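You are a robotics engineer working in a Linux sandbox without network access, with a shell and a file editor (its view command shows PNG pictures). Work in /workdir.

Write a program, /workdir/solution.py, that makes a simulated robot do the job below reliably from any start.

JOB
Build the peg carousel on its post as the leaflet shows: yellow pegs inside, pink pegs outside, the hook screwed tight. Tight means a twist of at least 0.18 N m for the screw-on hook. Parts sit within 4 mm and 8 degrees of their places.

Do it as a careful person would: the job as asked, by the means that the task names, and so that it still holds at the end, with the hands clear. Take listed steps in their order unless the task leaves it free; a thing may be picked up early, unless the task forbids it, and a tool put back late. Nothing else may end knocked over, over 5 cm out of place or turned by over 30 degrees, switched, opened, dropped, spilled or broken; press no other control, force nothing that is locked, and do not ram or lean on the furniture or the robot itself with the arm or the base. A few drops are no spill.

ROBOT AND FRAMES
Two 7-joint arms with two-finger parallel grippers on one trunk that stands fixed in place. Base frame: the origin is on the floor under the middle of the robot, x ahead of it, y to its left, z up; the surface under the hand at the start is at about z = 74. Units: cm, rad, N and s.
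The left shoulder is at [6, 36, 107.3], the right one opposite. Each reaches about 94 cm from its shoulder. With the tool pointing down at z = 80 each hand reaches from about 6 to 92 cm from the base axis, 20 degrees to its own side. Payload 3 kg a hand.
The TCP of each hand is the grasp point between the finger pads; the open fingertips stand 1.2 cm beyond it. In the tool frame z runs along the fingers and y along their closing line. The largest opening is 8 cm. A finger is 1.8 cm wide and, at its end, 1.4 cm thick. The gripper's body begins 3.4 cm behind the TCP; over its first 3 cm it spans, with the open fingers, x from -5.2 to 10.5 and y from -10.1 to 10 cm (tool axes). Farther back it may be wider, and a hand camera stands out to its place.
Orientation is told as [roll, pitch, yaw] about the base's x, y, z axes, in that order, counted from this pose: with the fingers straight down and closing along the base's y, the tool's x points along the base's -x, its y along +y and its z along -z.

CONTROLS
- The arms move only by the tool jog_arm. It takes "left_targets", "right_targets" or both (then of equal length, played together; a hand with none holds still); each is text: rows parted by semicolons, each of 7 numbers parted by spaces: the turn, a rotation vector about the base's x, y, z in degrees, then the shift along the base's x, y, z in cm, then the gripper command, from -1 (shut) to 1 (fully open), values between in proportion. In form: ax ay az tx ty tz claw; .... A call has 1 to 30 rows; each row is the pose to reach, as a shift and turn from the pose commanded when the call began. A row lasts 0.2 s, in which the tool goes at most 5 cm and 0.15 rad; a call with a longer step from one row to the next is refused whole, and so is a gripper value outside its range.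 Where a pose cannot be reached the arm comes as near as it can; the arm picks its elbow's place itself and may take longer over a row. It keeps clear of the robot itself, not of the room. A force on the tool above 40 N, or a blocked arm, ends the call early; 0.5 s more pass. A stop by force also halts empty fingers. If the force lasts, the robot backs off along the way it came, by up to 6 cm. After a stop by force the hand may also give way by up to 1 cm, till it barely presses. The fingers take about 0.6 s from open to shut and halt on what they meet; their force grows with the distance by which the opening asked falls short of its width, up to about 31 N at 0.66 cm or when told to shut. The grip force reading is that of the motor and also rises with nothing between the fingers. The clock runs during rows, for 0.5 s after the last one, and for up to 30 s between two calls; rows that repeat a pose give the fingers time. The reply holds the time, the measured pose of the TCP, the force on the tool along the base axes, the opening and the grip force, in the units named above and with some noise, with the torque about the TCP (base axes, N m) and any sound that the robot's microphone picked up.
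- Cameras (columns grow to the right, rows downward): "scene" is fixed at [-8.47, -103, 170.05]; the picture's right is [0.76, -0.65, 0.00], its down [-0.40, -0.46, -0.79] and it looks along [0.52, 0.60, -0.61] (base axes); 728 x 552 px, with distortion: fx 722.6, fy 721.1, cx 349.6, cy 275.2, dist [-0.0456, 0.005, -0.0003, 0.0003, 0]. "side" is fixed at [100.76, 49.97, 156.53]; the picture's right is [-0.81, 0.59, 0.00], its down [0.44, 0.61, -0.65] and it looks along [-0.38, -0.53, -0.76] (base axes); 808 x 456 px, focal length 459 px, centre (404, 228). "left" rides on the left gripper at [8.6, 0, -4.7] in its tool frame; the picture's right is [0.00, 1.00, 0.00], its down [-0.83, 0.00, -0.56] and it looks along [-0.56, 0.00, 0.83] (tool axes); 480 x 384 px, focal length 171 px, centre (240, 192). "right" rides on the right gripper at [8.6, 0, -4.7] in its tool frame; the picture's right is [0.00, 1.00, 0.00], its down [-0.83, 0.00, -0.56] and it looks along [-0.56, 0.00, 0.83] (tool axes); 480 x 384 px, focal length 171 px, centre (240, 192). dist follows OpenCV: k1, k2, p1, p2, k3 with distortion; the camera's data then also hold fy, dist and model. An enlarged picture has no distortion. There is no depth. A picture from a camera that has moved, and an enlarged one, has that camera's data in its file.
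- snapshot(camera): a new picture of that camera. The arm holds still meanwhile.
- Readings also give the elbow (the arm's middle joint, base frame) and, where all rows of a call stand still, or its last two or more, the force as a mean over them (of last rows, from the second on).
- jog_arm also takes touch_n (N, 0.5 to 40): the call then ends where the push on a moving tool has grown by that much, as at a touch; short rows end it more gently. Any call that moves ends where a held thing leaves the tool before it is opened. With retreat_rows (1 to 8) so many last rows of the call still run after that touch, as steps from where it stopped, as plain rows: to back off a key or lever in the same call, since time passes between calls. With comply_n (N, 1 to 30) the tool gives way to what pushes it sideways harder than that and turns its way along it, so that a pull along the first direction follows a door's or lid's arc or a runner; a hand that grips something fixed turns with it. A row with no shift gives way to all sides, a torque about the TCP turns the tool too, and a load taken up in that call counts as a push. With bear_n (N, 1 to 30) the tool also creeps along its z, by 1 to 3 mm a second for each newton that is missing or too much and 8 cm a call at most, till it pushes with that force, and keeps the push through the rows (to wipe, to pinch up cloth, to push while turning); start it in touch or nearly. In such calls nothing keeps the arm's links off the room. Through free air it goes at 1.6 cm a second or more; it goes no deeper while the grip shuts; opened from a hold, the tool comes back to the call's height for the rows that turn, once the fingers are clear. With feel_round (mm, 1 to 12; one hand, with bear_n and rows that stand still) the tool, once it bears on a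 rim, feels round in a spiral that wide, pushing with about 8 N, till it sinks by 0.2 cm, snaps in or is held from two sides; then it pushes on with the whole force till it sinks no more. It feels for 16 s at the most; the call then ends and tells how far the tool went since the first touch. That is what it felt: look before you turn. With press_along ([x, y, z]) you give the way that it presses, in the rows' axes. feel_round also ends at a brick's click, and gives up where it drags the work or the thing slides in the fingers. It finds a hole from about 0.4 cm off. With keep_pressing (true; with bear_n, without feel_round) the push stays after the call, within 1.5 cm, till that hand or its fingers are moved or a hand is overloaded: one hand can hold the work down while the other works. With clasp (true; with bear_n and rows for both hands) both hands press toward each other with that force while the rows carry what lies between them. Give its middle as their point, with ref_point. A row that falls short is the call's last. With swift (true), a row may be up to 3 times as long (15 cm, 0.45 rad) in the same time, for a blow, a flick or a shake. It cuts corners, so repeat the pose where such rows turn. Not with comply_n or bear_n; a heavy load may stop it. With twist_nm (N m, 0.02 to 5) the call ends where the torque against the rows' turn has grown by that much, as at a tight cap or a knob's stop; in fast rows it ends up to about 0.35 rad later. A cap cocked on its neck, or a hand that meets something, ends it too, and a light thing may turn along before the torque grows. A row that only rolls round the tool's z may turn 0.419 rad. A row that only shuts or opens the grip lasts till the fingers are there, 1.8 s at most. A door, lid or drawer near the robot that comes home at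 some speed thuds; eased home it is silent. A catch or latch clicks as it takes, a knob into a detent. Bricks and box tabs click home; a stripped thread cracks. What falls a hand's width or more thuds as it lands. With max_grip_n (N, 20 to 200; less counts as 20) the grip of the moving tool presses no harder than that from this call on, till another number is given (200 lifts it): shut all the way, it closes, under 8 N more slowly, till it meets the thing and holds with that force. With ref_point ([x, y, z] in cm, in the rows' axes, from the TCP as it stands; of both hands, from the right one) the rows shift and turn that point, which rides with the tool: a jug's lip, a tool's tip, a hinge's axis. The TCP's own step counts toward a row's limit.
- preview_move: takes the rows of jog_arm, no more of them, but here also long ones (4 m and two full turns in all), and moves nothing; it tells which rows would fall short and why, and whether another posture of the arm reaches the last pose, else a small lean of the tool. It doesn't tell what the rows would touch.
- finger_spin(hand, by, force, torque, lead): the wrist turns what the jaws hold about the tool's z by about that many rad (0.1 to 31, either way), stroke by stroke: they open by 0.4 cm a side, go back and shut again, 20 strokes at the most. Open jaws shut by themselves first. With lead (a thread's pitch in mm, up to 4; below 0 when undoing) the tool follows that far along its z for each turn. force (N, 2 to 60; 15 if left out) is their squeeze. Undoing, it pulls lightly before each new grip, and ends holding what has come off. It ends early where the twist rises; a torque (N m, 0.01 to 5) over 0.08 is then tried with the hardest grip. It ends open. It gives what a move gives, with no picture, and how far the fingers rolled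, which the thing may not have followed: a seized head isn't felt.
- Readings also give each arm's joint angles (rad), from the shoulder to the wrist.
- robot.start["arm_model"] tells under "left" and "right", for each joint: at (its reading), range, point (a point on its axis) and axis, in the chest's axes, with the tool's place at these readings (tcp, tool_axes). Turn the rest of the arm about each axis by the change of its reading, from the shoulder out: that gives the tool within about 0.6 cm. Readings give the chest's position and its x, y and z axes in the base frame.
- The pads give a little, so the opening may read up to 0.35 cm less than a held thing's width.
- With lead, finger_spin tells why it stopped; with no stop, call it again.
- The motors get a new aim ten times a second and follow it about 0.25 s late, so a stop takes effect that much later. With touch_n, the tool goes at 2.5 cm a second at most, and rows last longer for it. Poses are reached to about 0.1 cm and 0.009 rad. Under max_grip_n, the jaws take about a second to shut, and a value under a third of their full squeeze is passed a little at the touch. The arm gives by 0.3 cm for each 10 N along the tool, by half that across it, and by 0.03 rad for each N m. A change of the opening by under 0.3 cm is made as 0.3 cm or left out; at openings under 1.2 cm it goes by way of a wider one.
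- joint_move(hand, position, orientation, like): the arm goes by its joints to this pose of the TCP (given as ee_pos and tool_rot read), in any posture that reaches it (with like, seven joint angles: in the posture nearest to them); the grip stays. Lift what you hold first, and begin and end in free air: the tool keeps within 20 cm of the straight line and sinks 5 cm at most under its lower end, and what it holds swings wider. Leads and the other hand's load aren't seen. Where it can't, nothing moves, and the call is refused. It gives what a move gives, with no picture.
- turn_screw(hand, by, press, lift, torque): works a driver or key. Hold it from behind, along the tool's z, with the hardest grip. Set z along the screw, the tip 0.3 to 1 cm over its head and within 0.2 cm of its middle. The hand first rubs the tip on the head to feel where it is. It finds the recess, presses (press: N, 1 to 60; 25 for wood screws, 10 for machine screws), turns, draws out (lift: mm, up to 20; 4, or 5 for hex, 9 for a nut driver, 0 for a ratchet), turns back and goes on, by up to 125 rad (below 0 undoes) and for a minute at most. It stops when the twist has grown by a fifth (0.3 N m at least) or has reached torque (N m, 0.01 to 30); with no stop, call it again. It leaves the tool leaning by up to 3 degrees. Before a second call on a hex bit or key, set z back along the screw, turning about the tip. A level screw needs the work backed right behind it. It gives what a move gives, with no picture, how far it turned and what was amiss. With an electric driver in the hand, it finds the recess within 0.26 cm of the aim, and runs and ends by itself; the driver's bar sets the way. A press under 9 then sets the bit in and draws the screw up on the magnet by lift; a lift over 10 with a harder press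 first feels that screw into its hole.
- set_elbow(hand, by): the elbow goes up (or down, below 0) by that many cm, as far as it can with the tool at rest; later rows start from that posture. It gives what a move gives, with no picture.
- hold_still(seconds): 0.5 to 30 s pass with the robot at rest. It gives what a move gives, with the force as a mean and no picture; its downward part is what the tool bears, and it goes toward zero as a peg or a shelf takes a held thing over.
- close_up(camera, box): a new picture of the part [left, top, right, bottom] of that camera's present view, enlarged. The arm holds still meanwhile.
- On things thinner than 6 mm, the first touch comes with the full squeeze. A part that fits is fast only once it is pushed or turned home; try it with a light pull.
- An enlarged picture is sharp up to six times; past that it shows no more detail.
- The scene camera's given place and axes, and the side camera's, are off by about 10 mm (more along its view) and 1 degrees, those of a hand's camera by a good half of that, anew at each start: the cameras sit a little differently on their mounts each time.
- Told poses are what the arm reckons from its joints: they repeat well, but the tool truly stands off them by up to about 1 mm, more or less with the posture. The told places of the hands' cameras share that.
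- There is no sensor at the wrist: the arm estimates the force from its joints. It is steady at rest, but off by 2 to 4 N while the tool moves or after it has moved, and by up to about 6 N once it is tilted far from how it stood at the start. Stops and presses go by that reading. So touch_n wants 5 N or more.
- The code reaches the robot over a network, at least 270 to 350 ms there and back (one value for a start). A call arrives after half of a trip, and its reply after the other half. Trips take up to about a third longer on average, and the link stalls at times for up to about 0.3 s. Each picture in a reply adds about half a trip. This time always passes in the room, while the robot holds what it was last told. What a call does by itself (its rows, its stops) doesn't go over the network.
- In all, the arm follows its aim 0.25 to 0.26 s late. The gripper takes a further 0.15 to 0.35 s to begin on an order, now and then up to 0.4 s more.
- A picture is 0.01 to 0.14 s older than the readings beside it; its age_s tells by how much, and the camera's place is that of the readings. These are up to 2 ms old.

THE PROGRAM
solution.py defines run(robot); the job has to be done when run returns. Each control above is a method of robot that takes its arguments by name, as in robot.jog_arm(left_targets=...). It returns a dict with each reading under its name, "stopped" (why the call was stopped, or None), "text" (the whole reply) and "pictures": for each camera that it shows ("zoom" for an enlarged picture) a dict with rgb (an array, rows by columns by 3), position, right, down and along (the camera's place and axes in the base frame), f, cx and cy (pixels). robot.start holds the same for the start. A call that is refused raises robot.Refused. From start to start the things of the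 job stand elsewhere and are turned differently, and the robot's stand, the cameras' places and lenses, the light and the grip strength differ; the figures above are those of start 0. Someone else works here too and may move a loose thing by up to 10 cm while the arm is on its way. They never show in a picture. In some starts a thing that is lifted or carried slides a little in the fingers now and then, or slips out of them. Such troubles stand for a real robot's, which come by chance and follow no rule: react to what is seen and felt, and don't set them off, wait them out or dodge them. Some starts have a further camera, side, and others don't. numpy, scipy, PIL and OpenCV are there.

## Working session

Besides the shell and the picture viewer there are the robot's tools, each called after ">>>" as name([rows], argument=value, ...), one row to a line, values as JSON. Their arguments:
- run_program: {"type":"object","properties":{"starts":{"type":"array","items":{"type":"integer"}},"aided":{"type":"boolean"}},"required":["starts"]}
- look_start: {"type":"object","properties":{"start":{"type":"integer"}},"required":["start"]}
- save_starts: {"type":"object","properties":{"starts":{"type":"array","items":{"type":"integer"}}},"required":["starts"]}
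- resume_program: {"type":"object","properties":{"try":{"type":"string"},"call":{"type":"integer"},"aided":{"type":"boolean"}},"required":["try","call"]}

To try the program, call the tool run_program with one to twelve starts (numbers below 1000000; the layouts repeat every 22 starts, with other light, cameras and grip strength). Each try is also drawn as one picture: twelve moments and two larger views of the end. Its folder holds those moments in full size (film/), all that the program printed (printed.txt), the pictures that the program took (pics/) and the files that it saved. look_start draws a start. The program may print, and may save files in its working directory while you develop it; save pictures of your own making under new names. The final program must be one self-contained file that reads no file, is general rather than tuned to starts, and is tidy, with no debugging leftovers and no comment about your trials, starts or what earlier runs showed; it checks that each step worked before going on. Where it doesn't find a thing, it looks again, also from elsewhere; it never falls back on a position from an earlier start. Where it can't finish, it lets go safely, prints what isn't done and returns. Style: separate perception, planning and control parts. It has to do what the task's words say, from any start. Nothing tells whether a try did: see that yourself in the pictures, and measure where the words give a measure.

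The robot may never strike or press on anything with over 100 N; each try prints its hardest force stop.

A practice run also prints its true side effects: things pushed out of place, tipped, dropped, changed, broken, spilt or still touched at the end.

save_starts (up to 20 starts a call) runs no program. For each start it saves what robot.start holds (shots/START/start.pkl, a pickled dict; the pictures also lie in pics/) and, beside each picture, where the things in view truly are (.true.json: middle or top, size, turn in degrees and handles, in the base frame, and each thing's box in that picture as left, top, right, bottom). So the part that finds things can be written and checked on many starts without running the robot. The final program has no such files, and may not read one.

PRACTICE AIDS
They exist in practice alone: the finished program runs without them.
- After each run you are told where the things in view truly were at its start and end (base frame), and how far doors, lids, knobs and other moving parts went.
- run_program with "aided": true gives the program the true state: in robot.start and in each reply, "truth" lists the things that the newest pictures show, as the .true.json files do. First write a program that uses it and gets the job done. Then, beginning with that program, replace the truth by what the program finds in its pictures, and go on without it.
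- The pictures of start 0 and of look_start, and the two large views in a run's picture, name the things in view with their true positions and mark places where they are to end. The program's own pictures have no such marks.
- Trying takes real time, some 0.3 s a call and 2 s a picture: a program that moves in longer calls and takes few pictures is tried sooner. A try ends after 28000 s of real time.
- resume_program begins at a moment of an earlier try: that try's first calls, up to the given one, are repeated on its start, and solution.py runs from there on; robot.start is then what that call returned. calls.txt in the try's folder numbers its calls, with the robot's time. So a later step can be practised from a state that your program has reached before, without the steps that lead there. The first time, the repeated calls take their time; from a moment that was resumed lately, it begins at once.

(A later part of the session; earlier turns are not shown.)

```bash
cd /workdir; cat src/g_plan.py | sed -n 1,360p
```

```text
# ======================================================================================================================
# Planning, part 3: how each part gets from where it lies to its place
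# ======================================================================================================================

@dataclass(eq=False)
class Site:
    """A place to grip a part. The jaws close along a given line of the part, or else along any line across its z.
    The fingertips go no more than `sink` below it. Where it `aligns`, jaws that come askew turn the part straight."""
    point: tuple
    width: float
    cost: float
    closing: np.ndarray = None
    sink: float = 0.6
    aligns: bool = False


HOOK_TOP = HOOK_RING_MIDDLE + HOOK_RING_RADIUS
SITES = {
    PEG: [Site((0, 0, -2.75), 1.56, 0.0), Site((0, 0, -3.1), 1.56, 0.15, aligns=True), Site((0, 0, -0.6), 2.2, 0.1),
          Site((0, 0, -4.3), 1.1, 0.35, aligns=True), Site((0, 0, -PEG_LENGTH / 2), PEG_LENGTH, 0.8, Z)],
    ARM: [*(Site((x, 0, 0.6), ARM_WIDTH, cost, Y, aligns=x < 9)
            for x, cost in ((4, 0.0), (5.5, 0.1), (7.5, 0.3), (9.5, 0.5), (11.4, 0.8))),
          *(Site((x, 0, 0.6), ARM_THICKNESS, 0.2, Z, 1.2) for x in (3.2, 8, 11.4)),
          Site((0, 0, 1.9), 1.86, 0.5, Y, 1.2), Site((0, 0, 2.1), 2.05, 0.7, X)],
    HUB: [Site((0, 0, 6.6), 1.6, 0.0, sink=0.55), Site((0, 0, 1.1), 3.7, 0.2, sink=1.5)],
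    HOOK: [Site((0, 0, 1.9), 3.0, 0.0, sink=1.5), Site((0, 0, HOOK_TOP - 0.25), 2 * HOOK_WIRE, 0.2, Y, 1.5),
           Site((0, 0, 0.25), 5.8, 0.5, sink=1.5), Site((0, 0, 3.5), 2 * HOOK_WIRE, 0.5, Y, 1.5)],
}
GRADES, AWKWARD = (-1, 0.3, 0.7, 1.3, 9), 2.3
FINISHED_CAROUSEL = Shape([lathe([(7.0, 16.5), (14.5, 16.5)], 16)], spacing=0.8)
HOVER, LET_GO, STAND_OFF, LIFT = 1.5, 1.4, 6.0, Z * 7
STROKE, SCREW_OPENING, TIGHT = np.pi, 6.5, 0.31


@dataclass
class Grip:
    """A tool pose at a part, which takes up `span` between the open jaws, and lies at `rest` once they are shut."""
    site: Site
    tool: np.ndarray
    rest: np.ndarray
    span: float
    cost: float


@dataclass
class Hold:
    """A part in a hand; `grip` is the tool's pose in the part's frame."""
    hand: str
    part: Thing
    site: Site
    grip: np.ndarray
    unsure: bool = False

    @property
    def load(self):
        """Points on the part, in the tool's frame."""
        return apply(inverse(self.grip), self.part.shape.rough_skin)


@dataclass
class Pick:
    """A tool pose at a part on the table, with the jaws' opening and the shift by which the hand comes and goes."""
    hold: Hold
    tool: np.ndarray
    opening: float
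    way: np.ndarray
    cost: float

    @property
    def hover(self):
        return shifted(self.tool, self.way)


@dataclass
class Push:
    """A shove for a part: from a tool pose by `stroke`; the hand comes and goes along `way`."""
    hand: str
    part: Thing
    tool: np.ndarray
    stroke: np.ndarray
    way: np.ndarray
    cost: float


@dataclass
class Seat:
    """A free place on a carrier, in its frame, and the tool's pose once the part is in it."""
    carrier: Thing
    place: np.ndarray
    tool: np.ndarray
    cost: float


def closing_lines(site, at, headings):
    """The lines along which the jaws may close on a site of a part at that pose, each with a cost."""
    axis = at[:3, 2]
    if site.closing is not None:
        line = at[:3, :3] @ site.closing
        return [(unit(line * (1, 1, abs(line[2]) > 0.25)), 0.0)] if abs(line[2]) < 0.6 else []
    if abs(axis[2]) > 0.95:
        return [(at[:3, :3] @ heading(angle), 0.0) for angle in headings]
    return [(rot(axis * roll) @ unit(np.cross(axis, Z)), 2 * abs(roll)) for roll in (0, -0.17, 0.17)]


def grips_on(shape, at, floor, headings=all_round(12, 0.5), sites=None):
    """Ways to grip a part at that pose with the fingertips over a floor, the plainest first."""
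    grips = []
    for site in sites or SITES[shape]:
        point = apply(at, site.point)
        lowest_tip = max(floor + 0.15, point[2] - site.sink)
        for (line, cost), side in itertools.product(closing_lines(site, at, headings), (1, -1)):
            y = side * line
            for pitch in np.radians(range(-60, 61, 15)):
                z = rot(y * pitch) @ unit(y * y[2] - Z)
                tool = pose(point, np.column_stack([np.cross(y, z), y, z]))
                rise = max(0, lowest_tip + fingertip_depth(tool[None], site.width + 1.2)[0] - point[2])
                if FINGER_REACH * np.cos(pitch) + 0.8 * abs(np.sin(pitch)) - rise > 0.25:
                    grips.append(Grip(site, shifted(tool, Z * rise), at, site.width,
                                      site.cost + cost + 0.3 * abs(pitch) + 0.8 * pitch ** 2))
    if grips:
        tools, widths = np.array([grip.tool for grip in grips]), [grip.span for grip in grips]
        grips = itertools.compress(grips, finger_clearance(tools, widths, apply(at, shape.skin)) > -0.25)
    return sorted(grips, key=lambda grip: grip.cost)


def skewed_grips(part):
    """Grips on a part that lies flat, with the jaws askew to it."""
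    grips, skin = [], part.skin()
    flat = skin[:, 2].max() < TABLE + (2.5 if part.shape is PEG else ARM_SOCKET_TOP + 0.3)
    for site, skew in itertools.product(SITES[part.shape], (-0.75, -0.5, -0.25, 0.25, 0.5, 0.75)):
        if flat and site.aligns:
            rest = twisted(part.at, np.r_[0, 0, 0, Z * skew], apply(part.at, site.point))
            for grip in grips_on(part.shape, rest, TABLE, sites=[site]):
                x, y, z = np.abs(apply(inverse(grip.tool), skin)).T
                grip.span, grip.cost = 2 * y[(x < 1.2) & (z < 3.4)].max(), grip.cost + GRADES[3] + abs(skew)
                grips += [grip] * int(grip.span < MAX_OPENING - 0.8 and abs(grip.tool[2, 1]) < 0.1)
    return grips


def along(tools, ways, shares):
    """Each tool pose at these shares of its way, as one list."""
    out = np.repeat(tools, len(shares), axis=0)
    out[:, :3, 3] += (np.broadcast_to(ways, (len(tools), 3))[:, None] * np.reshape(shares, (-1, 1))).reshape(-1, 3)
    return out


def least(values, count):
    """The least of each run of values, where they make up `count` equal runs."""
    return values.reshape(count, -1).min(1)


def finger_skin(opening):
    one = FINGER.skin + Y * opening / 2
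    return np.vstack([one, one * (1, -1, 1)])


def beside(hold, others):
    """Those of the (cost, hold) options in which a second hand can come to the part and the first hand leave it."""
    if not others or hold.site.width + LET_GO > MAX_OPENING:
        return []
    tools = np.array([inverse(hold.grip) @ other.grip for _, other in others])
    widths = np.array([other.site.width for _, other in others])
    giver = np.vstack([GRIPPER_BODY.rough_skin, finger_skin(hold.site.width), finger_skin(hold.site.width + LET_GO)])
    body, tips = np.full((2, len(tools)), np.inf)
    for share, coming in itertools.product((0, 0.15, 0.3, 0.6, 1), (False, True)):
        good = np.flatnonzero((body > 0.9) & (tips > 0.25))
        if len(good):
            passing = along(tools[good], STAND_OFF * (-tools[good, :3, 2] if coming else Z), [share])
            body[good] = np.minimum(body[good], body_clearance(passing, giver))
            tips[good] = np.minimum(tips[good], finger_clearance(passing, widths[good] + LET_GO * coming, giver))
    tightness = 0.4 * np.maximum(2.5 - body, 0) + np.maximum(0.6 - tips, 0) + 0.05 * (1 - np.abs(tools[:, 1, 1]))
    good = np.flatnonzero((body > 0.9) & (tips > 0.25))
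    return sorted(((others[k][0] + tightness[k], others[k][1]) for k in good), key=lambda option: option[0])


def all_spins(options, count):
    """The (cost, hold) options, those on a round site at so many turns about it."""
    return [(cost, Hold(hold.hand, hold.part, hold.site, turn(Z * spin) @ hold.grip))
            for cost, hold in options for spin in (all_round(count) if hold.site.closing is None else [0])]


class Pusher:
    """What a hand shoves with: its shut fingers, or the blade of a peg that it holds by the head."""

    def __init__(self, hand, hold=None):
        self.hand, self.hold = hand, hold
        self.opening, self.radius = (hold.site.width, 0.6) if hold else (0.0, 1.45)
        self.points = apply(inverse(hold.grip), PEG.skin[::12]) if hold else finger_skin(0)[::4]
        self.tip = apply(inverse(hold.grip), Z * (0.6 - PEG_LENGTH)) if hold else Z * 0.7

    def turns(self, yaw):
        """Tool poses with the tip just over the table at the origin, each with a cost."""
        leans = [np.zeros(3), *(lean * heading(yaw + way) for lean in (0.1, 0.22, 0.4, 0.6, 0.8, 1.0) for way in all_round(8))]
        tools = np.array([turn(lean) @ downward((0, 0, 0), yaw + spin) @ pose(-self.tip) for lean in leans for spin in all_round(8)])
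        tools[:, 2, 3] += TABLE + 0.25 - lowest(tools, self.points)
        return tools, 0.6 * np.linalg.norm(leans, axis=1).repeat(8)


class Planner:
    """Plans among some things as they stand now. The hand that isn't working is taken to be parked."""

    def __init__(self, rig, scene, mishaps, things=None):
        self.rig, self.scene, self.chains, self.mishaps = rig, scene, rig.chains, mishaps
        self.things = scene.present() if things is None else things
        self.wall = scene.table.high[0] + 1 if scene.table else 200.0
        self.memory = {}

    def among(self, things):
        return Planner(self.rig, self.scene, self.mishaps, things)

    def remembered(self, key, work):
        if key not in self.memory:
            self.memory[key] = work()
        return self.memory[key]

    def room(self, hand, *without):
        def work():
            chain, other = self.chains[OTHER[hand]], Thing("gripper", gripper_shape(MAX_OPENING), PARKED[OTHER[hand]])
            things = [thing for thing in self.things if thing not in without]
            return Room([other, *things], self.wall, chain.balls(chain.best_postures(other.at)[0]))

        return self.remembered((hand, *(thing for thing in without if thing in self.things)), work)

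    def route(self, hand, target, opening, hold):
        """From where the hand is now, past the other arm as that stands now."""
        rig, other = self.rig, OTHER[hand]
        things, load = [*self.things, rig.gripper(other)], None
        if hold and hold.hand == hand:
            load = hold.load
        elif hold:
            things.append(hold.part.moved(rig.tool(other) @ inverse(hold.grip)))
        room = Room(things, self.wall, self.chains[other].balls(rig.joints(other)))
        return Router(self.chains[hand], room, opening, load).route(rig.tool(hand), rig.joints(hand), target)

    def within_reach(self, hand, tools):
        """Whether the arm is long enough to put its wrist behind each tool pose."""
        return np.linalg.norm(tools[:, :3, 3] - 20.7 * tools[:, :3, 2] - self.chains[hand].points[0], axis=1) < 81

    def strain(self, hand, tools, ways, room):
        """How awkward it is for the arm to be at each tool pose and a way off it; infinite where it can't be."""
        chain = self.chains[hand]
        costs = np.full(len(tools), np.inf)
        ways = np.broadcast_to(ways, (len(tools), 3))
        index = np.flatnonzero(self.within_reach(hand, tools))
        if len(index):
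            postures, cost = chain.best_postures(tools[index])
            lifted, reached = chain.solve(along(tools[index], ways[index], [1]), postures)
            free = np.minimum(room.for_arm(chain, postures), room.for_arm(chain, lifted)) > 0.7
            costs[index] = np.where(reached & free, np.maximum(cost, chain.strain(lifted)[0]), np.inf)
        for failed in (tool for which, tool in self.mishaps if which == hand):
            off = failed[:3, 3] - tools[:, :3, 3]
            off -= ways * np.clip((off * ways).sum(1) / (ways ** 2).sum(1), 0, 1)[:, None]
            far, alike = np.linalg.norm(off, axis=1), np.abs(tools - failed)[:, :3, :3].max((1, 2)) < 0.2
            costs += 0.35 * (far < 4) + 1.0 * (far < 1.5) * alike
        return costs

    # Looking

    def lookout(self, hands, places, weights, earlier, hold):
        """A hand, and a pose from which it sees much of these places, turned unlike the earlier poses."""
        tools, gains = lookouts(self.scene.table, self.things, places, weights)
        for tool in earlier:
            gains = gains * np.minimum(0.1 + (1 - tools[:, :3, 1] @ tool[:3, 1]), 1)
        options = []
        for hand in hands:
            reach = np.linalg.norm(tools[:, :2, 3] - self.chains[hand].points[0, :2], axis=1)
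            index = np.argsort(-gains * (reach < 78) * (reach > 25))[:150]
            index = index[self.room(hand).for_travel(tools[index], MAX_OPENING, hold and hold.load) > 2.5]
            merits = gains[index] / (1 + self.strain(hand, tools[index], Z, self.room(hand)))
            options += [(merit, hand, tools[k]) for merit, k in zip(merits, index) if merit > 0]
        return max(options, key=lambda option: option[0])[1:] if options else None

    # Picking

    def lifts_freely(self, part, at, way):
        """Whether the part can leave a pose along a way without catching on what it doesn't stand in already."""
        lifted = part.moved(at)
        for other in near(part, self.things, 2 + np.linalg.norm(way)):
            points = other.skin()
            points = points[np.linalg.norm(points - lifted.middle - way / 2, axis=1)
                            < part.shape.radius + np.linalg.norm(way) / 2]
            if len(points) and not self.scene.stands_in(part, other):
                gaps = [lifted.distance(points - share * way).min() for share in np.linspace(0, 1, 12)]
                if gaps[0] > -0.35 and min(gaps) < min(gaps[0], 0) - 0.25:
                    return False
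        return True

    def access(self, hand, part, grips, ways):
        """For each grip, the best opening for coming in along its way, and a cost for how tight that is."""
        room, count = self.room(hand, part), len(grips)
        tools, spans = np.array([grip.tool for grip in grips]), np.array([grip.span for grip in grips])
        passing = along(tools, ways, (0, 0.12, 0.3, 0.55, 1))
        body = least(np.minimum(room.for_body(passing), body_clearance(passing, part.skin()) + 0.4), count)
        plays = np.minimum(np.array([[0.9], [0.55], [0.3]]), (MAX_OPENING - spans) / 2)
        above = along(tools, ways, (0.1, 0.2, 0.3, 0.42, 0.55))
        fingers = np.array([least(np.minimum(finger_clearance(passing, openings, room.fine),
                                             finger_clearance(above, openings, part.skin()) + 0.1), count)
                            for openings in np.repeat(spans + 2 * plays, 5, axis=1)]).clip(None, plays)
        best = fingers.argmax(0), np.arange(count)
        shut = finger_clearance(tools, [grip.site.width for grip in grips], room.fine)
        free = (body > 0.45) & (fingers[best] > 0.15) & (shut > -0.05)
        tightness = 0.4 * np.maximum(1.5 - body, 0) + 1.2 * np.maximum(0.55 - fingers[best], 0)
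        return spans + 2 * plays[best], np.where(free, tightness, np.inf)

    def can_leave(self, part, grip, way):
        """Whether the part is free to turn straight in the jaws, and then to go along the way."""
        def work():
            swept = np.vstack([apply(blend(part.at, grip.rest, share), part.shape.core) for share in (0.5, 1)])
            others = [other for other in near(part, self.things, 6) if grip.rest is not part.at]
            turns = all(other.distance(swept).min() > 0.15 for other in others)
            return turns and self.lifts_freely(part, grip.rest, way)

        return self.remembered((part, *grip.rest.round(2).ravel(), *way.round()), work)

    def picks(self, part, grips, hands=HANDS):
        """Those of the grips that a hand can take the part by, the best first."""
        options = [(grip.cost, grip, LIFT) for grip in grips]
        options += [(grip.cost + 0.2, grip, -grip.tool[:3, 2] * (12 if grip.tool[2, 2] > -0.9 else 7)) for grip in grips
                    if grip.tool[2, 2] > (-0.98 if part.shape is HOOK else -0.9)]
        picks = []
        for hand in hands if options else ():
            costs, chosen, ways = (np.array(column) for column in zip(*options))
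            tools, room = np.array([grip.tool for grip in chosen]), self.room(hand, part)
            index = np.flatnonzero(room.for_body(tools) > 0.45)
            costs[index] += self.strain(hand, tools[index], ways[index], room)
            index = [k for k in index if costs[k] < 5 and self.can_leave(part, chosen[k], ways[k])]
            for k, opening, tightness in zip(index, *self.access(hand, part, chosen[index], ways[index])) if index else ():
                hold = Hold(hand, part, chosen[k].site, inverse(chosen[k].rest) @ tools[k])
                picks += [Pick(hold, tools[k], opening, ways[k], costs[k] + tightness)] * int(np.isfinite(tightness))
        return sorted(picks, key=lambda pick: pick.cost)

    def grips(self, part, skewed):
        return self.remembered((part, "grips", skewed), lambda: grips_on(part.shape, part.at, TABLE)
                               + (skewed_grips(part) if skewed else []))

    def graded_picks(self, part, grade):
        """The picks by grips from the plainest (grade 0) to the most awkward (3)."""
        low, high = GRADES[grade:grade + 2]
        return self.remembered((part, "picks", grade), lambda: self.picks(
            part, [grip for grip in self.grips(part, grade == 3) if low < grip.cost <= high]))

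    def repick(self, pick):
        """The like pick once the part has been seen anew."""
        part = pick.hold.part
        skewed = gap(pick.tool @ inverse(pick.hold.grip), part.at)[1] > 0.15
        grips = [grip for grip in self.grips(part, skewed)
                 if grip.site is pick.hold.site and gap(grip.tool, pick.tool)[1] < 0.35]
        picks = self.picks(part, grips, [pick.hold.hand])
        return min(picks, key=lambda like: like.cost + 2 * gap(like.tool, pick.tool)[1], default=None)

    def best_pick(self, parts, onward=lambda hold: 0, grades=range(4)):
        """A good pick of one of the parts, counting in the cost of going on with it."""
        best, least_cost = None, np.inf
        for grade, part in itertools.product(grades, parts):
            if least_cost < 0.9 + 0.6 * grade:
                break
            for pick in self.graded_picks(part, grade)[:12]:
                cost = pick.cost + onward(pick.hold) if pick.cost < least_cost else np.inf
```

```bash
cd /workdir; cat src/g_plan.py | sed -n 361,700p
```

```text
                if cost < least_cost:
                    best, least_cost = pick, cost
        return best

    # Mounting

    def seats(self, hold):
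        """For each free place that the hand can put the part in as it holds it, the best way; the easiest first."""
        def work():
            options = [(carrier, place @ turn(Z * spin), k) for k, (carrier, place) in enumerate(self.scene.free_places(hold.part.kind))
                       for spin in fitting.spins]
            tools = np.array([carrier.at @ place @ hold.grip for carrier, place, _ in options])
            passing = along(tools, Z * (fitting.entry + HOVER), (0, 0.3, 1))
            body = least(room.for_body(passing), len(tools))
            fingers = finger_clearance(tools, hold.site.width + LET_GO, room.fine)
            costs = np.where((body > 0.7) & (fingers > 0.05), 0.3 * np.maximum(2.2 - body, 0) + lean, np.inf)
            free = np.isfinite(costs)
            costs[free] += self.strain(hold.hand, tools[free], Z * (fitting.entry + HOVER + 6), room)
            best = {}
            for k in np.argsort(costs)[:(costs < 4).sum()]:
                carrier, place, number = options[k]
                if number not in best and (hold.part.shape is not HOOK or self.can_screw(hold.hand, tools[k])):
                    best[number] = Seat(carrier, place, tools[k], costs[k])
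            return list(best.values())

        fitting, room = FITTINGS[hold.part.kind], self.room(hold.hand, hold.part)
        lean = angle_between(hold.grip[:3, 2], -Z)
        if lean > fitting.lean or not self.scene.free_places(hold.part.kind):
            return []
        return self.remembered((hold.hand, hold.part.kind, *hold.grip.round(1).ravel()), work)

    def can_screw(self, hand, tool):
        """Whether the wrist has a whole stroke clockwise left, and a little more."""
        chain = self.chains[hand]
        stroke = [pose(tool[:3, 3], rot(-Z * angle) @ tool[:3, :3]) for angle in np.linspace(0, STROKE + 0.3, 12)]
        postures = chain.follow(chain.best_postures(tool)[0][0], stroke)
        return postures is not None and abs(np.ptp(postures[:, 6]) - STROKE - 0.3) < 0.4

    def screwing_grips(self, hook, hands=HANDS):
        """Hands and tool poses on the top of the mounted hook's ring, the easiest first."""
        top = self.scene.the("hub").at[:3, 3] * (1, 1, 0) + Z * (hook.at[2, 3] + HOOK_TOP - 0.4)
        tools = np.array([downward(top, yaw_of(hook.at) + angle) for angle in (0, np.pi)])
        options = [(cost, hand, tool) for hand in hands
                   for tool, cost in zip(tools, self.strain(hand, tools, Z * 6, self.room(hand, hook))) if np.isfinite(cost)]
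        return [option[1:] for option in sorted(options, key=lambda option: option[0])]

    # Handing over

    def mounting_holds(self, hand, part):
        """Holds in which the hand could mount the part, with their costs."""
        def work():
            grips = grips_on(part.shape, np.eye(4), -PEG_HEAD if part.shape is PEG else -0.2, [np.pi / 2])
            holds = [(grip.cost, Hold(hand, part, grip.site, grip.tool)) for grip in grips]
            return [(cost + self.seats(hold)[0].cost, hold) for cost, hold in holds if self.seats(hold)]

        return self.remembered((hand, part.kind), work)

    def takeovers(self, hold):
        """Holds in which the other hand can take the part out of this one and mount it, with their costs."""
        return self.remembered((hold.hand, hold.part.kind, "takeovers", *hold.grip.round(1).ravel()),
                               lambda: beside(hold, all_spins(self.mounting_holds(OTHER[hold.hand], hold.part), 24)))

    def side_takeovers(self, hold):
        """Holds in which the other hand can take the part out of this one as if it lay on the table."""
        rest = kinds()[hold.part.kind].usual[0]
        holds = [(grip.cost, Hold(OTHER[hold.hand], hold.part, grip.site, inverse(rest) @ grip.tool))
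                 for grip in grips_on(hold.part.shape, rest, TABLE - 2) if grip.cost < 1]
        return beside(hold, all_spins(holds, 12))

    def relays(self, hold):
        """Such holds from which this hand can take the part back and mount it."""
        def work():
            options = self.side_takeovers(hold)[:40] if self.mounting_holds(hold.hand, hold.part) else []
            good = ((cost + self.takeovers(other)[0][0], other) for cost, other in options if self.takeovers(other))
            return sorted(itertools.islice(good, 4), key=lambda option: option[0])

        return self.remembered((hold.hand, hold.part.kind, "relays", *hold.grip.round(1).ravel()), work)

    def meeting(self, hold, other):
        """A pose of the part, low over the table and away from its edges, at which both hands can be on it; and a cost."""
        sides = hold.grip[:3, 2] - other.grip[:3, 2]
        both = hold.grip[:3, 2] + other.grip[:3, 2] + 0.01 * hold.grip[:3, 0]
        middle = pose((hold.grip[:3, 3] + other.grip[:3, 3]) / 2, frame(sides, both))
        toward = -np.pi / 2 if hold.hand == "left" else np.pi / 2
        turns = np.array([pose(axes=frame(heading(toward + swing), -Z) @ rot(Z * tilt)) @ inverse(middle)
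                          for swing in (0, -0.45, 0.45, -0.9, 0.9) for tilt in all_round(16)])
        turns = turns[np.maximum((turns @ hold.grip)[:, 2, 2], (turns @ other.grip)[:, 2, 2]) < 0.1 - 0.4 * np.linalg.norm(both)]
        places = self.scene.table.places(5, 6)
        places = places[np.abs(places[:, 1]) < 42]
        places = (places + Z * (TABLE + np.array([9, 13, 18, 24, 30]))[:, None, None]).reshape(-1, 3)
        reach = np.max([np.linalg.norm(places - chain.points[0], axis=1) for chain in self.chains.values()], axis=0)
        off_post = np.linalg.norm((places - self.scene.the("post").middle)[:, :2], axis=1)
        risks = 0.03 * (places[:, 2] - TABLE) + 0.08 * np.maximum(18 - self.scene.table.margin(places), 0) + 0.4 * (off_post < 19)
        risks += 0.03 * np.maximum(reach - 75, 0)
        best = (np.inf, None)
        for batch in np.array_split(np.argsort(risks)[:(reach < 98).sum()], 16):
            if len(batch) and len(turns) and risks[batch[0]] + 0.5 < best[0]:
                ats = along(np.tile(turns, (len(batch), 1, 1)), np.repeat(places[batch], len(turns), axis=0), [1])
                costs = self.meeting_costs(hold, other, ats) + np.repeat(risks[batch], len(turns))
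                best = min(best, (costs.min(), ats[costs.argmin()]), key=lambda option: option[0])
        return best

    def meeting_costs(self, hold, other, ats):
        room = Room(self.things, self.wall, (np.empty((1, 0, 3)), np.empty(0)))
        costs = np.where(room.for_load(ats, hold.part.shape.core) > 3, 0.0, np.inf)
        for each, share in itertools.product((hold, other), (0, 1)):
            free = np.flatnonzero(np.isfinite(costs))
            if len(free):
                tools = ats[free] @ each.grip @ pose(-Z * STAND_OFF * share)
                costs[free] += np.where(room.for_body(tools, False) > 2.5, 0, np.inf)
        for each in (hold, other):
            free = np.flatnonzero(np.isfinite(costs))
            tools = ats[free] @ each.grip
            costs[free] += self.strain(each.hand, tools, -STAND_OFF * tools[:, :3, 2], room)
        return costs

    def handover(self, hold, options):
        """For one of the (cost, hold) options: the other hand's hold, and the part's pose at the meeting."""
        for _, other in options[:4]:
            cost, at = self.meeting(hold, other)
            if cost < 6:
                return other, at
        return None

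    def cost_to_mount(self, hold, handovers=1):
        """Directly, or else with up to so many handovers."""
        if self.seats(hold):
            return self.seats(hold)[0].cost
        extra = 0.0 if hold.part.shape.rolls else 2.0
        options = (handovers > 0 and self.takeovers(hold)) or (handovers > 1 and self.relays(hold))
        return options[0][0] + extra if options else np.inf

    def pick_to_mount(self, parts):
        """A pick of one of the parts from which it can be mounted, with as few handovers as may be."""
        picks = (self.best_pick(parts, lambda hold: self.cost_to_mount(hold, handovers))
                 for handovers in range(parts[0].shape.rolls, 3))
        return next(filter(None, picks), None)

    # Moving things aside

    def when_finished(self, things):
        """A planner for these things with the whole carousel standing among them."""
        fixed = [thing for thing in things if thing.state != "mounted"]
        return self.among([*fixed, Thing("carousel", FINISHED_CAROUSEL, self.scene.the("post").at)])

    def easy_picks(self, part):
        return (pick for grade in (0, 1) for pick in self.graded_picks(part, grade) if pick.way[2] == LIFT[2] and pick.cost < 1.6)

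    def off_post(self, part):
        return np.linalg.norm((part.skin() - self.scene.the("post").middle)[:, :2], axis=1).min()

    def would_be_trapped(self):
        """The loose parts that the finished carousel would keep the hands from."""
        parts = self.scene.loose_parts()
        later = self.when_finished([thing for thing in self.things if thing not in parts])
        return [part for part in sorted(parts, key=self.off_post) if part.shape is not HUB
                and (self.off_post(part) < 15 or self.off_post(part) < 27 and not any(later.easy_picks(part)))]

    def cost_to_lay(self, hold):
        """A small cost for the hand that the part is best not left with."""
        return 0.5 * (hold.hand != ("left" if hold.part.shape.rolls else "right"))

    def blocker(self, parts):
        """A pick of a loose part that keeps the hands from one of these."""
        for part in parts:
            gaps = {other: other.distance(part.skin()).min() for other in near(part, self.scene.loose_parts(), 10)}
            close = [other for other in sorted(gaps, key=gaps.get) if gaps[other] < (10 if other.middle[2] > TABLE + 2 else 3.5)]
            for count in range(1, len(close) + 1):
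                freed = self.among([thing for thing in self.things if thing not in close[:count]]).best_pick([part])
                if freed and freed.cost < AWKWARD:
                    pick = self.best_pick([other for other in close[count - 1::-1] if len(other.lay_at) < 4])
                    if pick:
                        return pick
                    break
        return None

    def effort(self, hand, places):
        """A cost for how far out or close in these places are for a hand."""
        far = np.linalg.norm((places - self.chains[hand].points[0])[..., :2], axis=-1)
        return np.maximum(far - 64, 0) ** 2 / 200 + np.maximum(34 - far, 0) ** 2 / 50

    def confinement(self, places):
        """A cost for how near these places are to tall things, to the post and to the table's edge."""
        tall = np.min([thing.distance(places) for thing in self.things if thing.middle[2] > TABLE + 2.2], axis=0)
        off_post = np.linalg.norm((places - self.scene.the("post").middle)[:, :2], axis=1)
        return (0.1 * np.maximum(10 - tall, 0) + 0.05 * np.maximum(27 - off_post, 0)
                + 0.05 * np.maximum(12 - self.scene.table.margin(places), 0))

    def laying(self, hold):
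        """The part's pose at rest on the table, over the origin, in which the hand stands most upright."""
        kind = kinds()[hold.part.kind]
        if kind.shape is PEG:
            options = [(kind.usual[0] @ turn(Z * spin), 0) for spin in all_round(24)]
        else:
            options = [(rest, cost) for rests, cost in ((kind.usual, 0), (kind.rare, 0.4)) for rest in rests]
        return min(options, key=lambda option: (option[0] @ hold.grip)[2, 2] + option[1])[0]

    def takers(self, part):
        """For each hand, the share of the free places that a part of this kind can get to once that hand picks it up."""
        counts = {}
        for hand in HANDS:
            mounter = OTHER[hand] if part.shape.rolls else hand
            if self.scene.free_places(part.kind):
                counts[hand] = max((len(self.seats(hold)) for _, hold in self.mounting_holds(mounter, part)), default=0)
            else:
                counts[hand] = np.linalg.norm(self.chains[mounter].points[0] - self.scene.the("post").middle) ** -3
        return {hand: count / max(*counts.values(), 1e-9) for hand, count in counts.items()}

    def spot(self, hold):
        """A pick in reverse: where to lay the part so that it is out of the way and easy to go on with."""
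        hand, part, scene = hold.hand, hold.part, self.scene
        places = scene.open_places(2.5, 4) + Z * (TABLE + 1)
        places = places[self.effort(hand, places) < 1.7]
        later = np.min([self.effort(each, places) + 2 * (1 - share) for each, share in self.takers(part).items()], axis=0)
        costs = 0.5 * self.effort(hand, places) + np.minimum(later, 3) + self.confinement(places)
        costs += 0.008 * np.linalg.norm(places - self.rig.tool(hand)[:3, 3], axis=1)
        costs += sum(np.linalg.norm(places - before, axis=1) < 7 for before in part.lay_at)
        turns = np.array([turn(Z * yaw) for yaw in all_round(12)]) @ self.laying(hold)
        outlines = places[:, None, None] * (1, 1, 0) + np.array([apply(at, part.shape.core[:10]) for at in turns])
        free = self.room(hand).tree.query(outlines, distance_upper_bound=5)[0].min(2)
        off_post = np.linalg.norm((outlines - scene.the("post").middle)[..., :2], axis=3).min(2)
        costs = costs[:, None] + 0.3 * np.maximum(4 - free, 0)
        costs[(free < 1.6) | (off_post < 17.5) | (scene.table.margin(outlines).min(2) < 2.5)] = np.inf
        fallback = None
        for _ in range(16 if turns[0, 2, :3] @ hold.grip[:3, 2] < -0.4 else 0):
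            best = costs.min(1).argmin()
            ats = [shifted(at, places[best] * (1, 1, 0)) for at in turns]
            for lay in self.lays(hold, ats, costs[best] - costs.min())[:3] if np.isfinite(costs.min()) else ():
                fallback = fallback or lay
                if self.can_go_on(part.moved(lay.tool @ inverse(hold.grip))):
                    return lay
            costs[np.linalg.norm(places - places[best], axis=1) < 5] += 0.7
        return fallback

    def lays(self, hold, ats, costs):
        """The ways to lay the part down at these poses, the best first."""
        tools, room = np.array(ats) @ hold.grip, self.room(hold.hand)
        opening = min(hold.site.width + LET_GO, MAX_OPENING)
        tools[:, 2, 3] = np.maximum(tools[:, 2, 3] + 0.05, TABLE + 0.15 + fingertip_depth(tools, opening))
        body = least(room.for_body(along(tools, LIFT, (0, 0.3, 1))), len(tools))
        fingers = finger_clearance(tools, opening, room.fine)
        costs = costs + self.strain(hold.hand, tools, LIFT, room)
        costs += 0.3 * np.maximum(2.5 - body, 0) + 0.5 * np.maximum(1.5 - fingers, 0)
        return [Pick(hold, tools[k], opening, LIFT, costs[k]) for k in np.argsort(costs)
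                if costs[k] < 3.5 and min(body[k], fingers[k]) > 0.6]

    def can_go_on(self, part):
        """Whether a part that lies so can be mounted, or, before its turn, be picked up beside the finished carousel."""
        if self.scene.free_places(part.kind):
            return self.best_pick([part], self.cost_to_mount, (0, 1)) is not None
        later, takers = self.remembered("later", lambda: self.when_finished(self.things)), self.takers(part)
        return any(takers[pick.hold.hand] > 0.5 for pick in later.easy_picks(part))

    # Pushing

    def exposure(self, place):
        """A cost for how hard a part is to get at there."""
        return 2 * self.confinement(place[None])[0] + min(self.effort(hand, place) for hand in HANDS)

    def strokes(self, part):
        """Shifts that would take the part farther into the open, past the fixed things, each with a cost."""
        core, loose = apply(part.at, part.shape.core), self.scene.loose_parts()
        fixed = [thing for thing in near(part, self.things, 20) if thing not in loose]
        touching = min([0.3, *(thing.distance(core).min() for thing in fixed)])
        for angle, length in itertools.product(yaw_of(self.scene.the("rack").at) + all_round(16), (4, 8, 13, 19)):
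            stroke = length * heading(angle)
            swept = np.vstack([core + share * stroke for share in np.linspace(0, 1, length)])
            cost = self.exposure(part.middle + stroke)
            if (cost < self.exposure(part.middle) + 0.2 and self.scene.table.margin(part.middle + stroke) > 9
                    and all(thing.distance(swept).min() > touching - 0.2 for thing in fixed)):
                shoved = sum(other.distance(swept).min() < 0.5 for other in near(part, loose, length))
                yield cost + 0.03 * length + 0.4 * shoved, stroke

    def shoves(self, part, radius):
        """Lines for a pusher of that radius, each as a cost, a start behind the part and a stroke; the best first."""
        low = part.skin()[part.skin()[:, 2] < TABLE + 2.4] - part.middle
        options = []
        for cost, stroke in self.remembered((part, "strokes"), lambda: list(self.strokes(part))):
            ahead, aside, lines = unit(stroke), np.cross(Z, unit(stroke)), []
            for offset in np.arange(-3, 3.1, 0.3):
                off_line = np.abs(low @ aside - offset)
                if (off_line < 0.3).any():
                    back = (low[off_line < radius + 0.35] @ ahead).min() - radius - 0.55
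                    run_up = (low[off_line < 0.65 * radius] @ ahead).min() - 0.7 * radius - back
                    start = (part.middle + back * ahead + offset * aside) * (1, 1, 0)
                    if self.room("left").fine_tree.query(start + Z * (TABLE + 0.8))[0] > 0.6 * radius + 0.3:
                        lines.append((cost + 0.5 * abs(offset) + 0.15 * run_up, start, stroke + run_up * ahead))
            options += sorted(lines, key=lambda line: line[0])[:2]
        return sorted(options, key=lambda option: option[0])

    def push(self, parts, pushers):
        """A way to shove one of the parts, which can't be gripped, out into the open."""
        for part in parts:
            best = None
            for cost, start, stroke in self.shoves(part, pushers[0].radius)[:40]:
                if best and best.cost < cost + 0.7:
                    break
                pushes = [push for pusher in pushers for push in self.pushes(pusher, part, start, stroke, cost)]
                best = min([*pushes, *[best] * bool(best)], key=lambda push: push.cost, default=None)
            if best:
                return best
        return None

    def pushes(self, pusher, part, start, stroke, cost):
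        """The turns in which a hand can set the pusher down at a place and take it along a stroke."""
        hand = pusher.hand
        room, fixed = self.room(hand), self.room(hand, *self.scene.loose_parts())
        tools, costs = self.remembered(pusher, lambda: pusher.turns(yaw_of(self.scene.the("rack").at)))
        tools = along(tools, start, [1])
        ways = np.where(tools[:, 2, 2:3] < -0.7, LIFT, -12 * tools[:, :3, 2])
        index = np.flatnonzero(self.within_reach(hand, tools) & self.within_reach(hand, along(tools, stroke, [1])))
        for ahead, up in ((0, 0), (1, 0), (0.5, 0), (0.25, 0), (0.75, 0), *itertools.product((0, 1), (0.15, 0.4, 1))):
            for free in (lambda at: (fixed if ahead else room).for_load(at, pusher.points, True) > 0.2,
                         lambda at: room.for_body(at) > 0.5,
                         lambda at: finger_clearance(at, pusher.opening, fixed.fine) > 0.2):
                if len(index):
                    index = index[free(along(tools[index], ahead * stroke + up * ways[index], [1]))]
        index = index[np.argsort(costs[index])[:60]]
        ends = [self.strain(hand, along(tools[index], stroke, [ahead]), ways[index], room) for ahead in (0, 1)]
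        return [Push(hand, part, tools[k], stroke, ways[k], cost + costs[k] + strain)
                for k, strain in zip(index, np.maximum(*ends)) if strain < 3]

    def borrowing(self, parts):
        """A pick of a like peg out of the carousel, with which that hand can then shove one of these."""
        pegs = self.scene.of(parts[0].kind, "mounted") if parts[0].shape is PEG else []
        picks = {}
        for pick in (pick for peg in pegs for pick in self.graded_picks(peg, 0) if pick.tool[2, 2] < -0.99):
            picks[pick.hold.hand] = min(picks.get(pick.hold.hand, pick), pick, key=lambda each: each.cost)
        push = picks and self.push(parts, [Pusher(hand, pick.hold) for hand, pick in picks.items()])
        return picks[push.hand] if push else None
```

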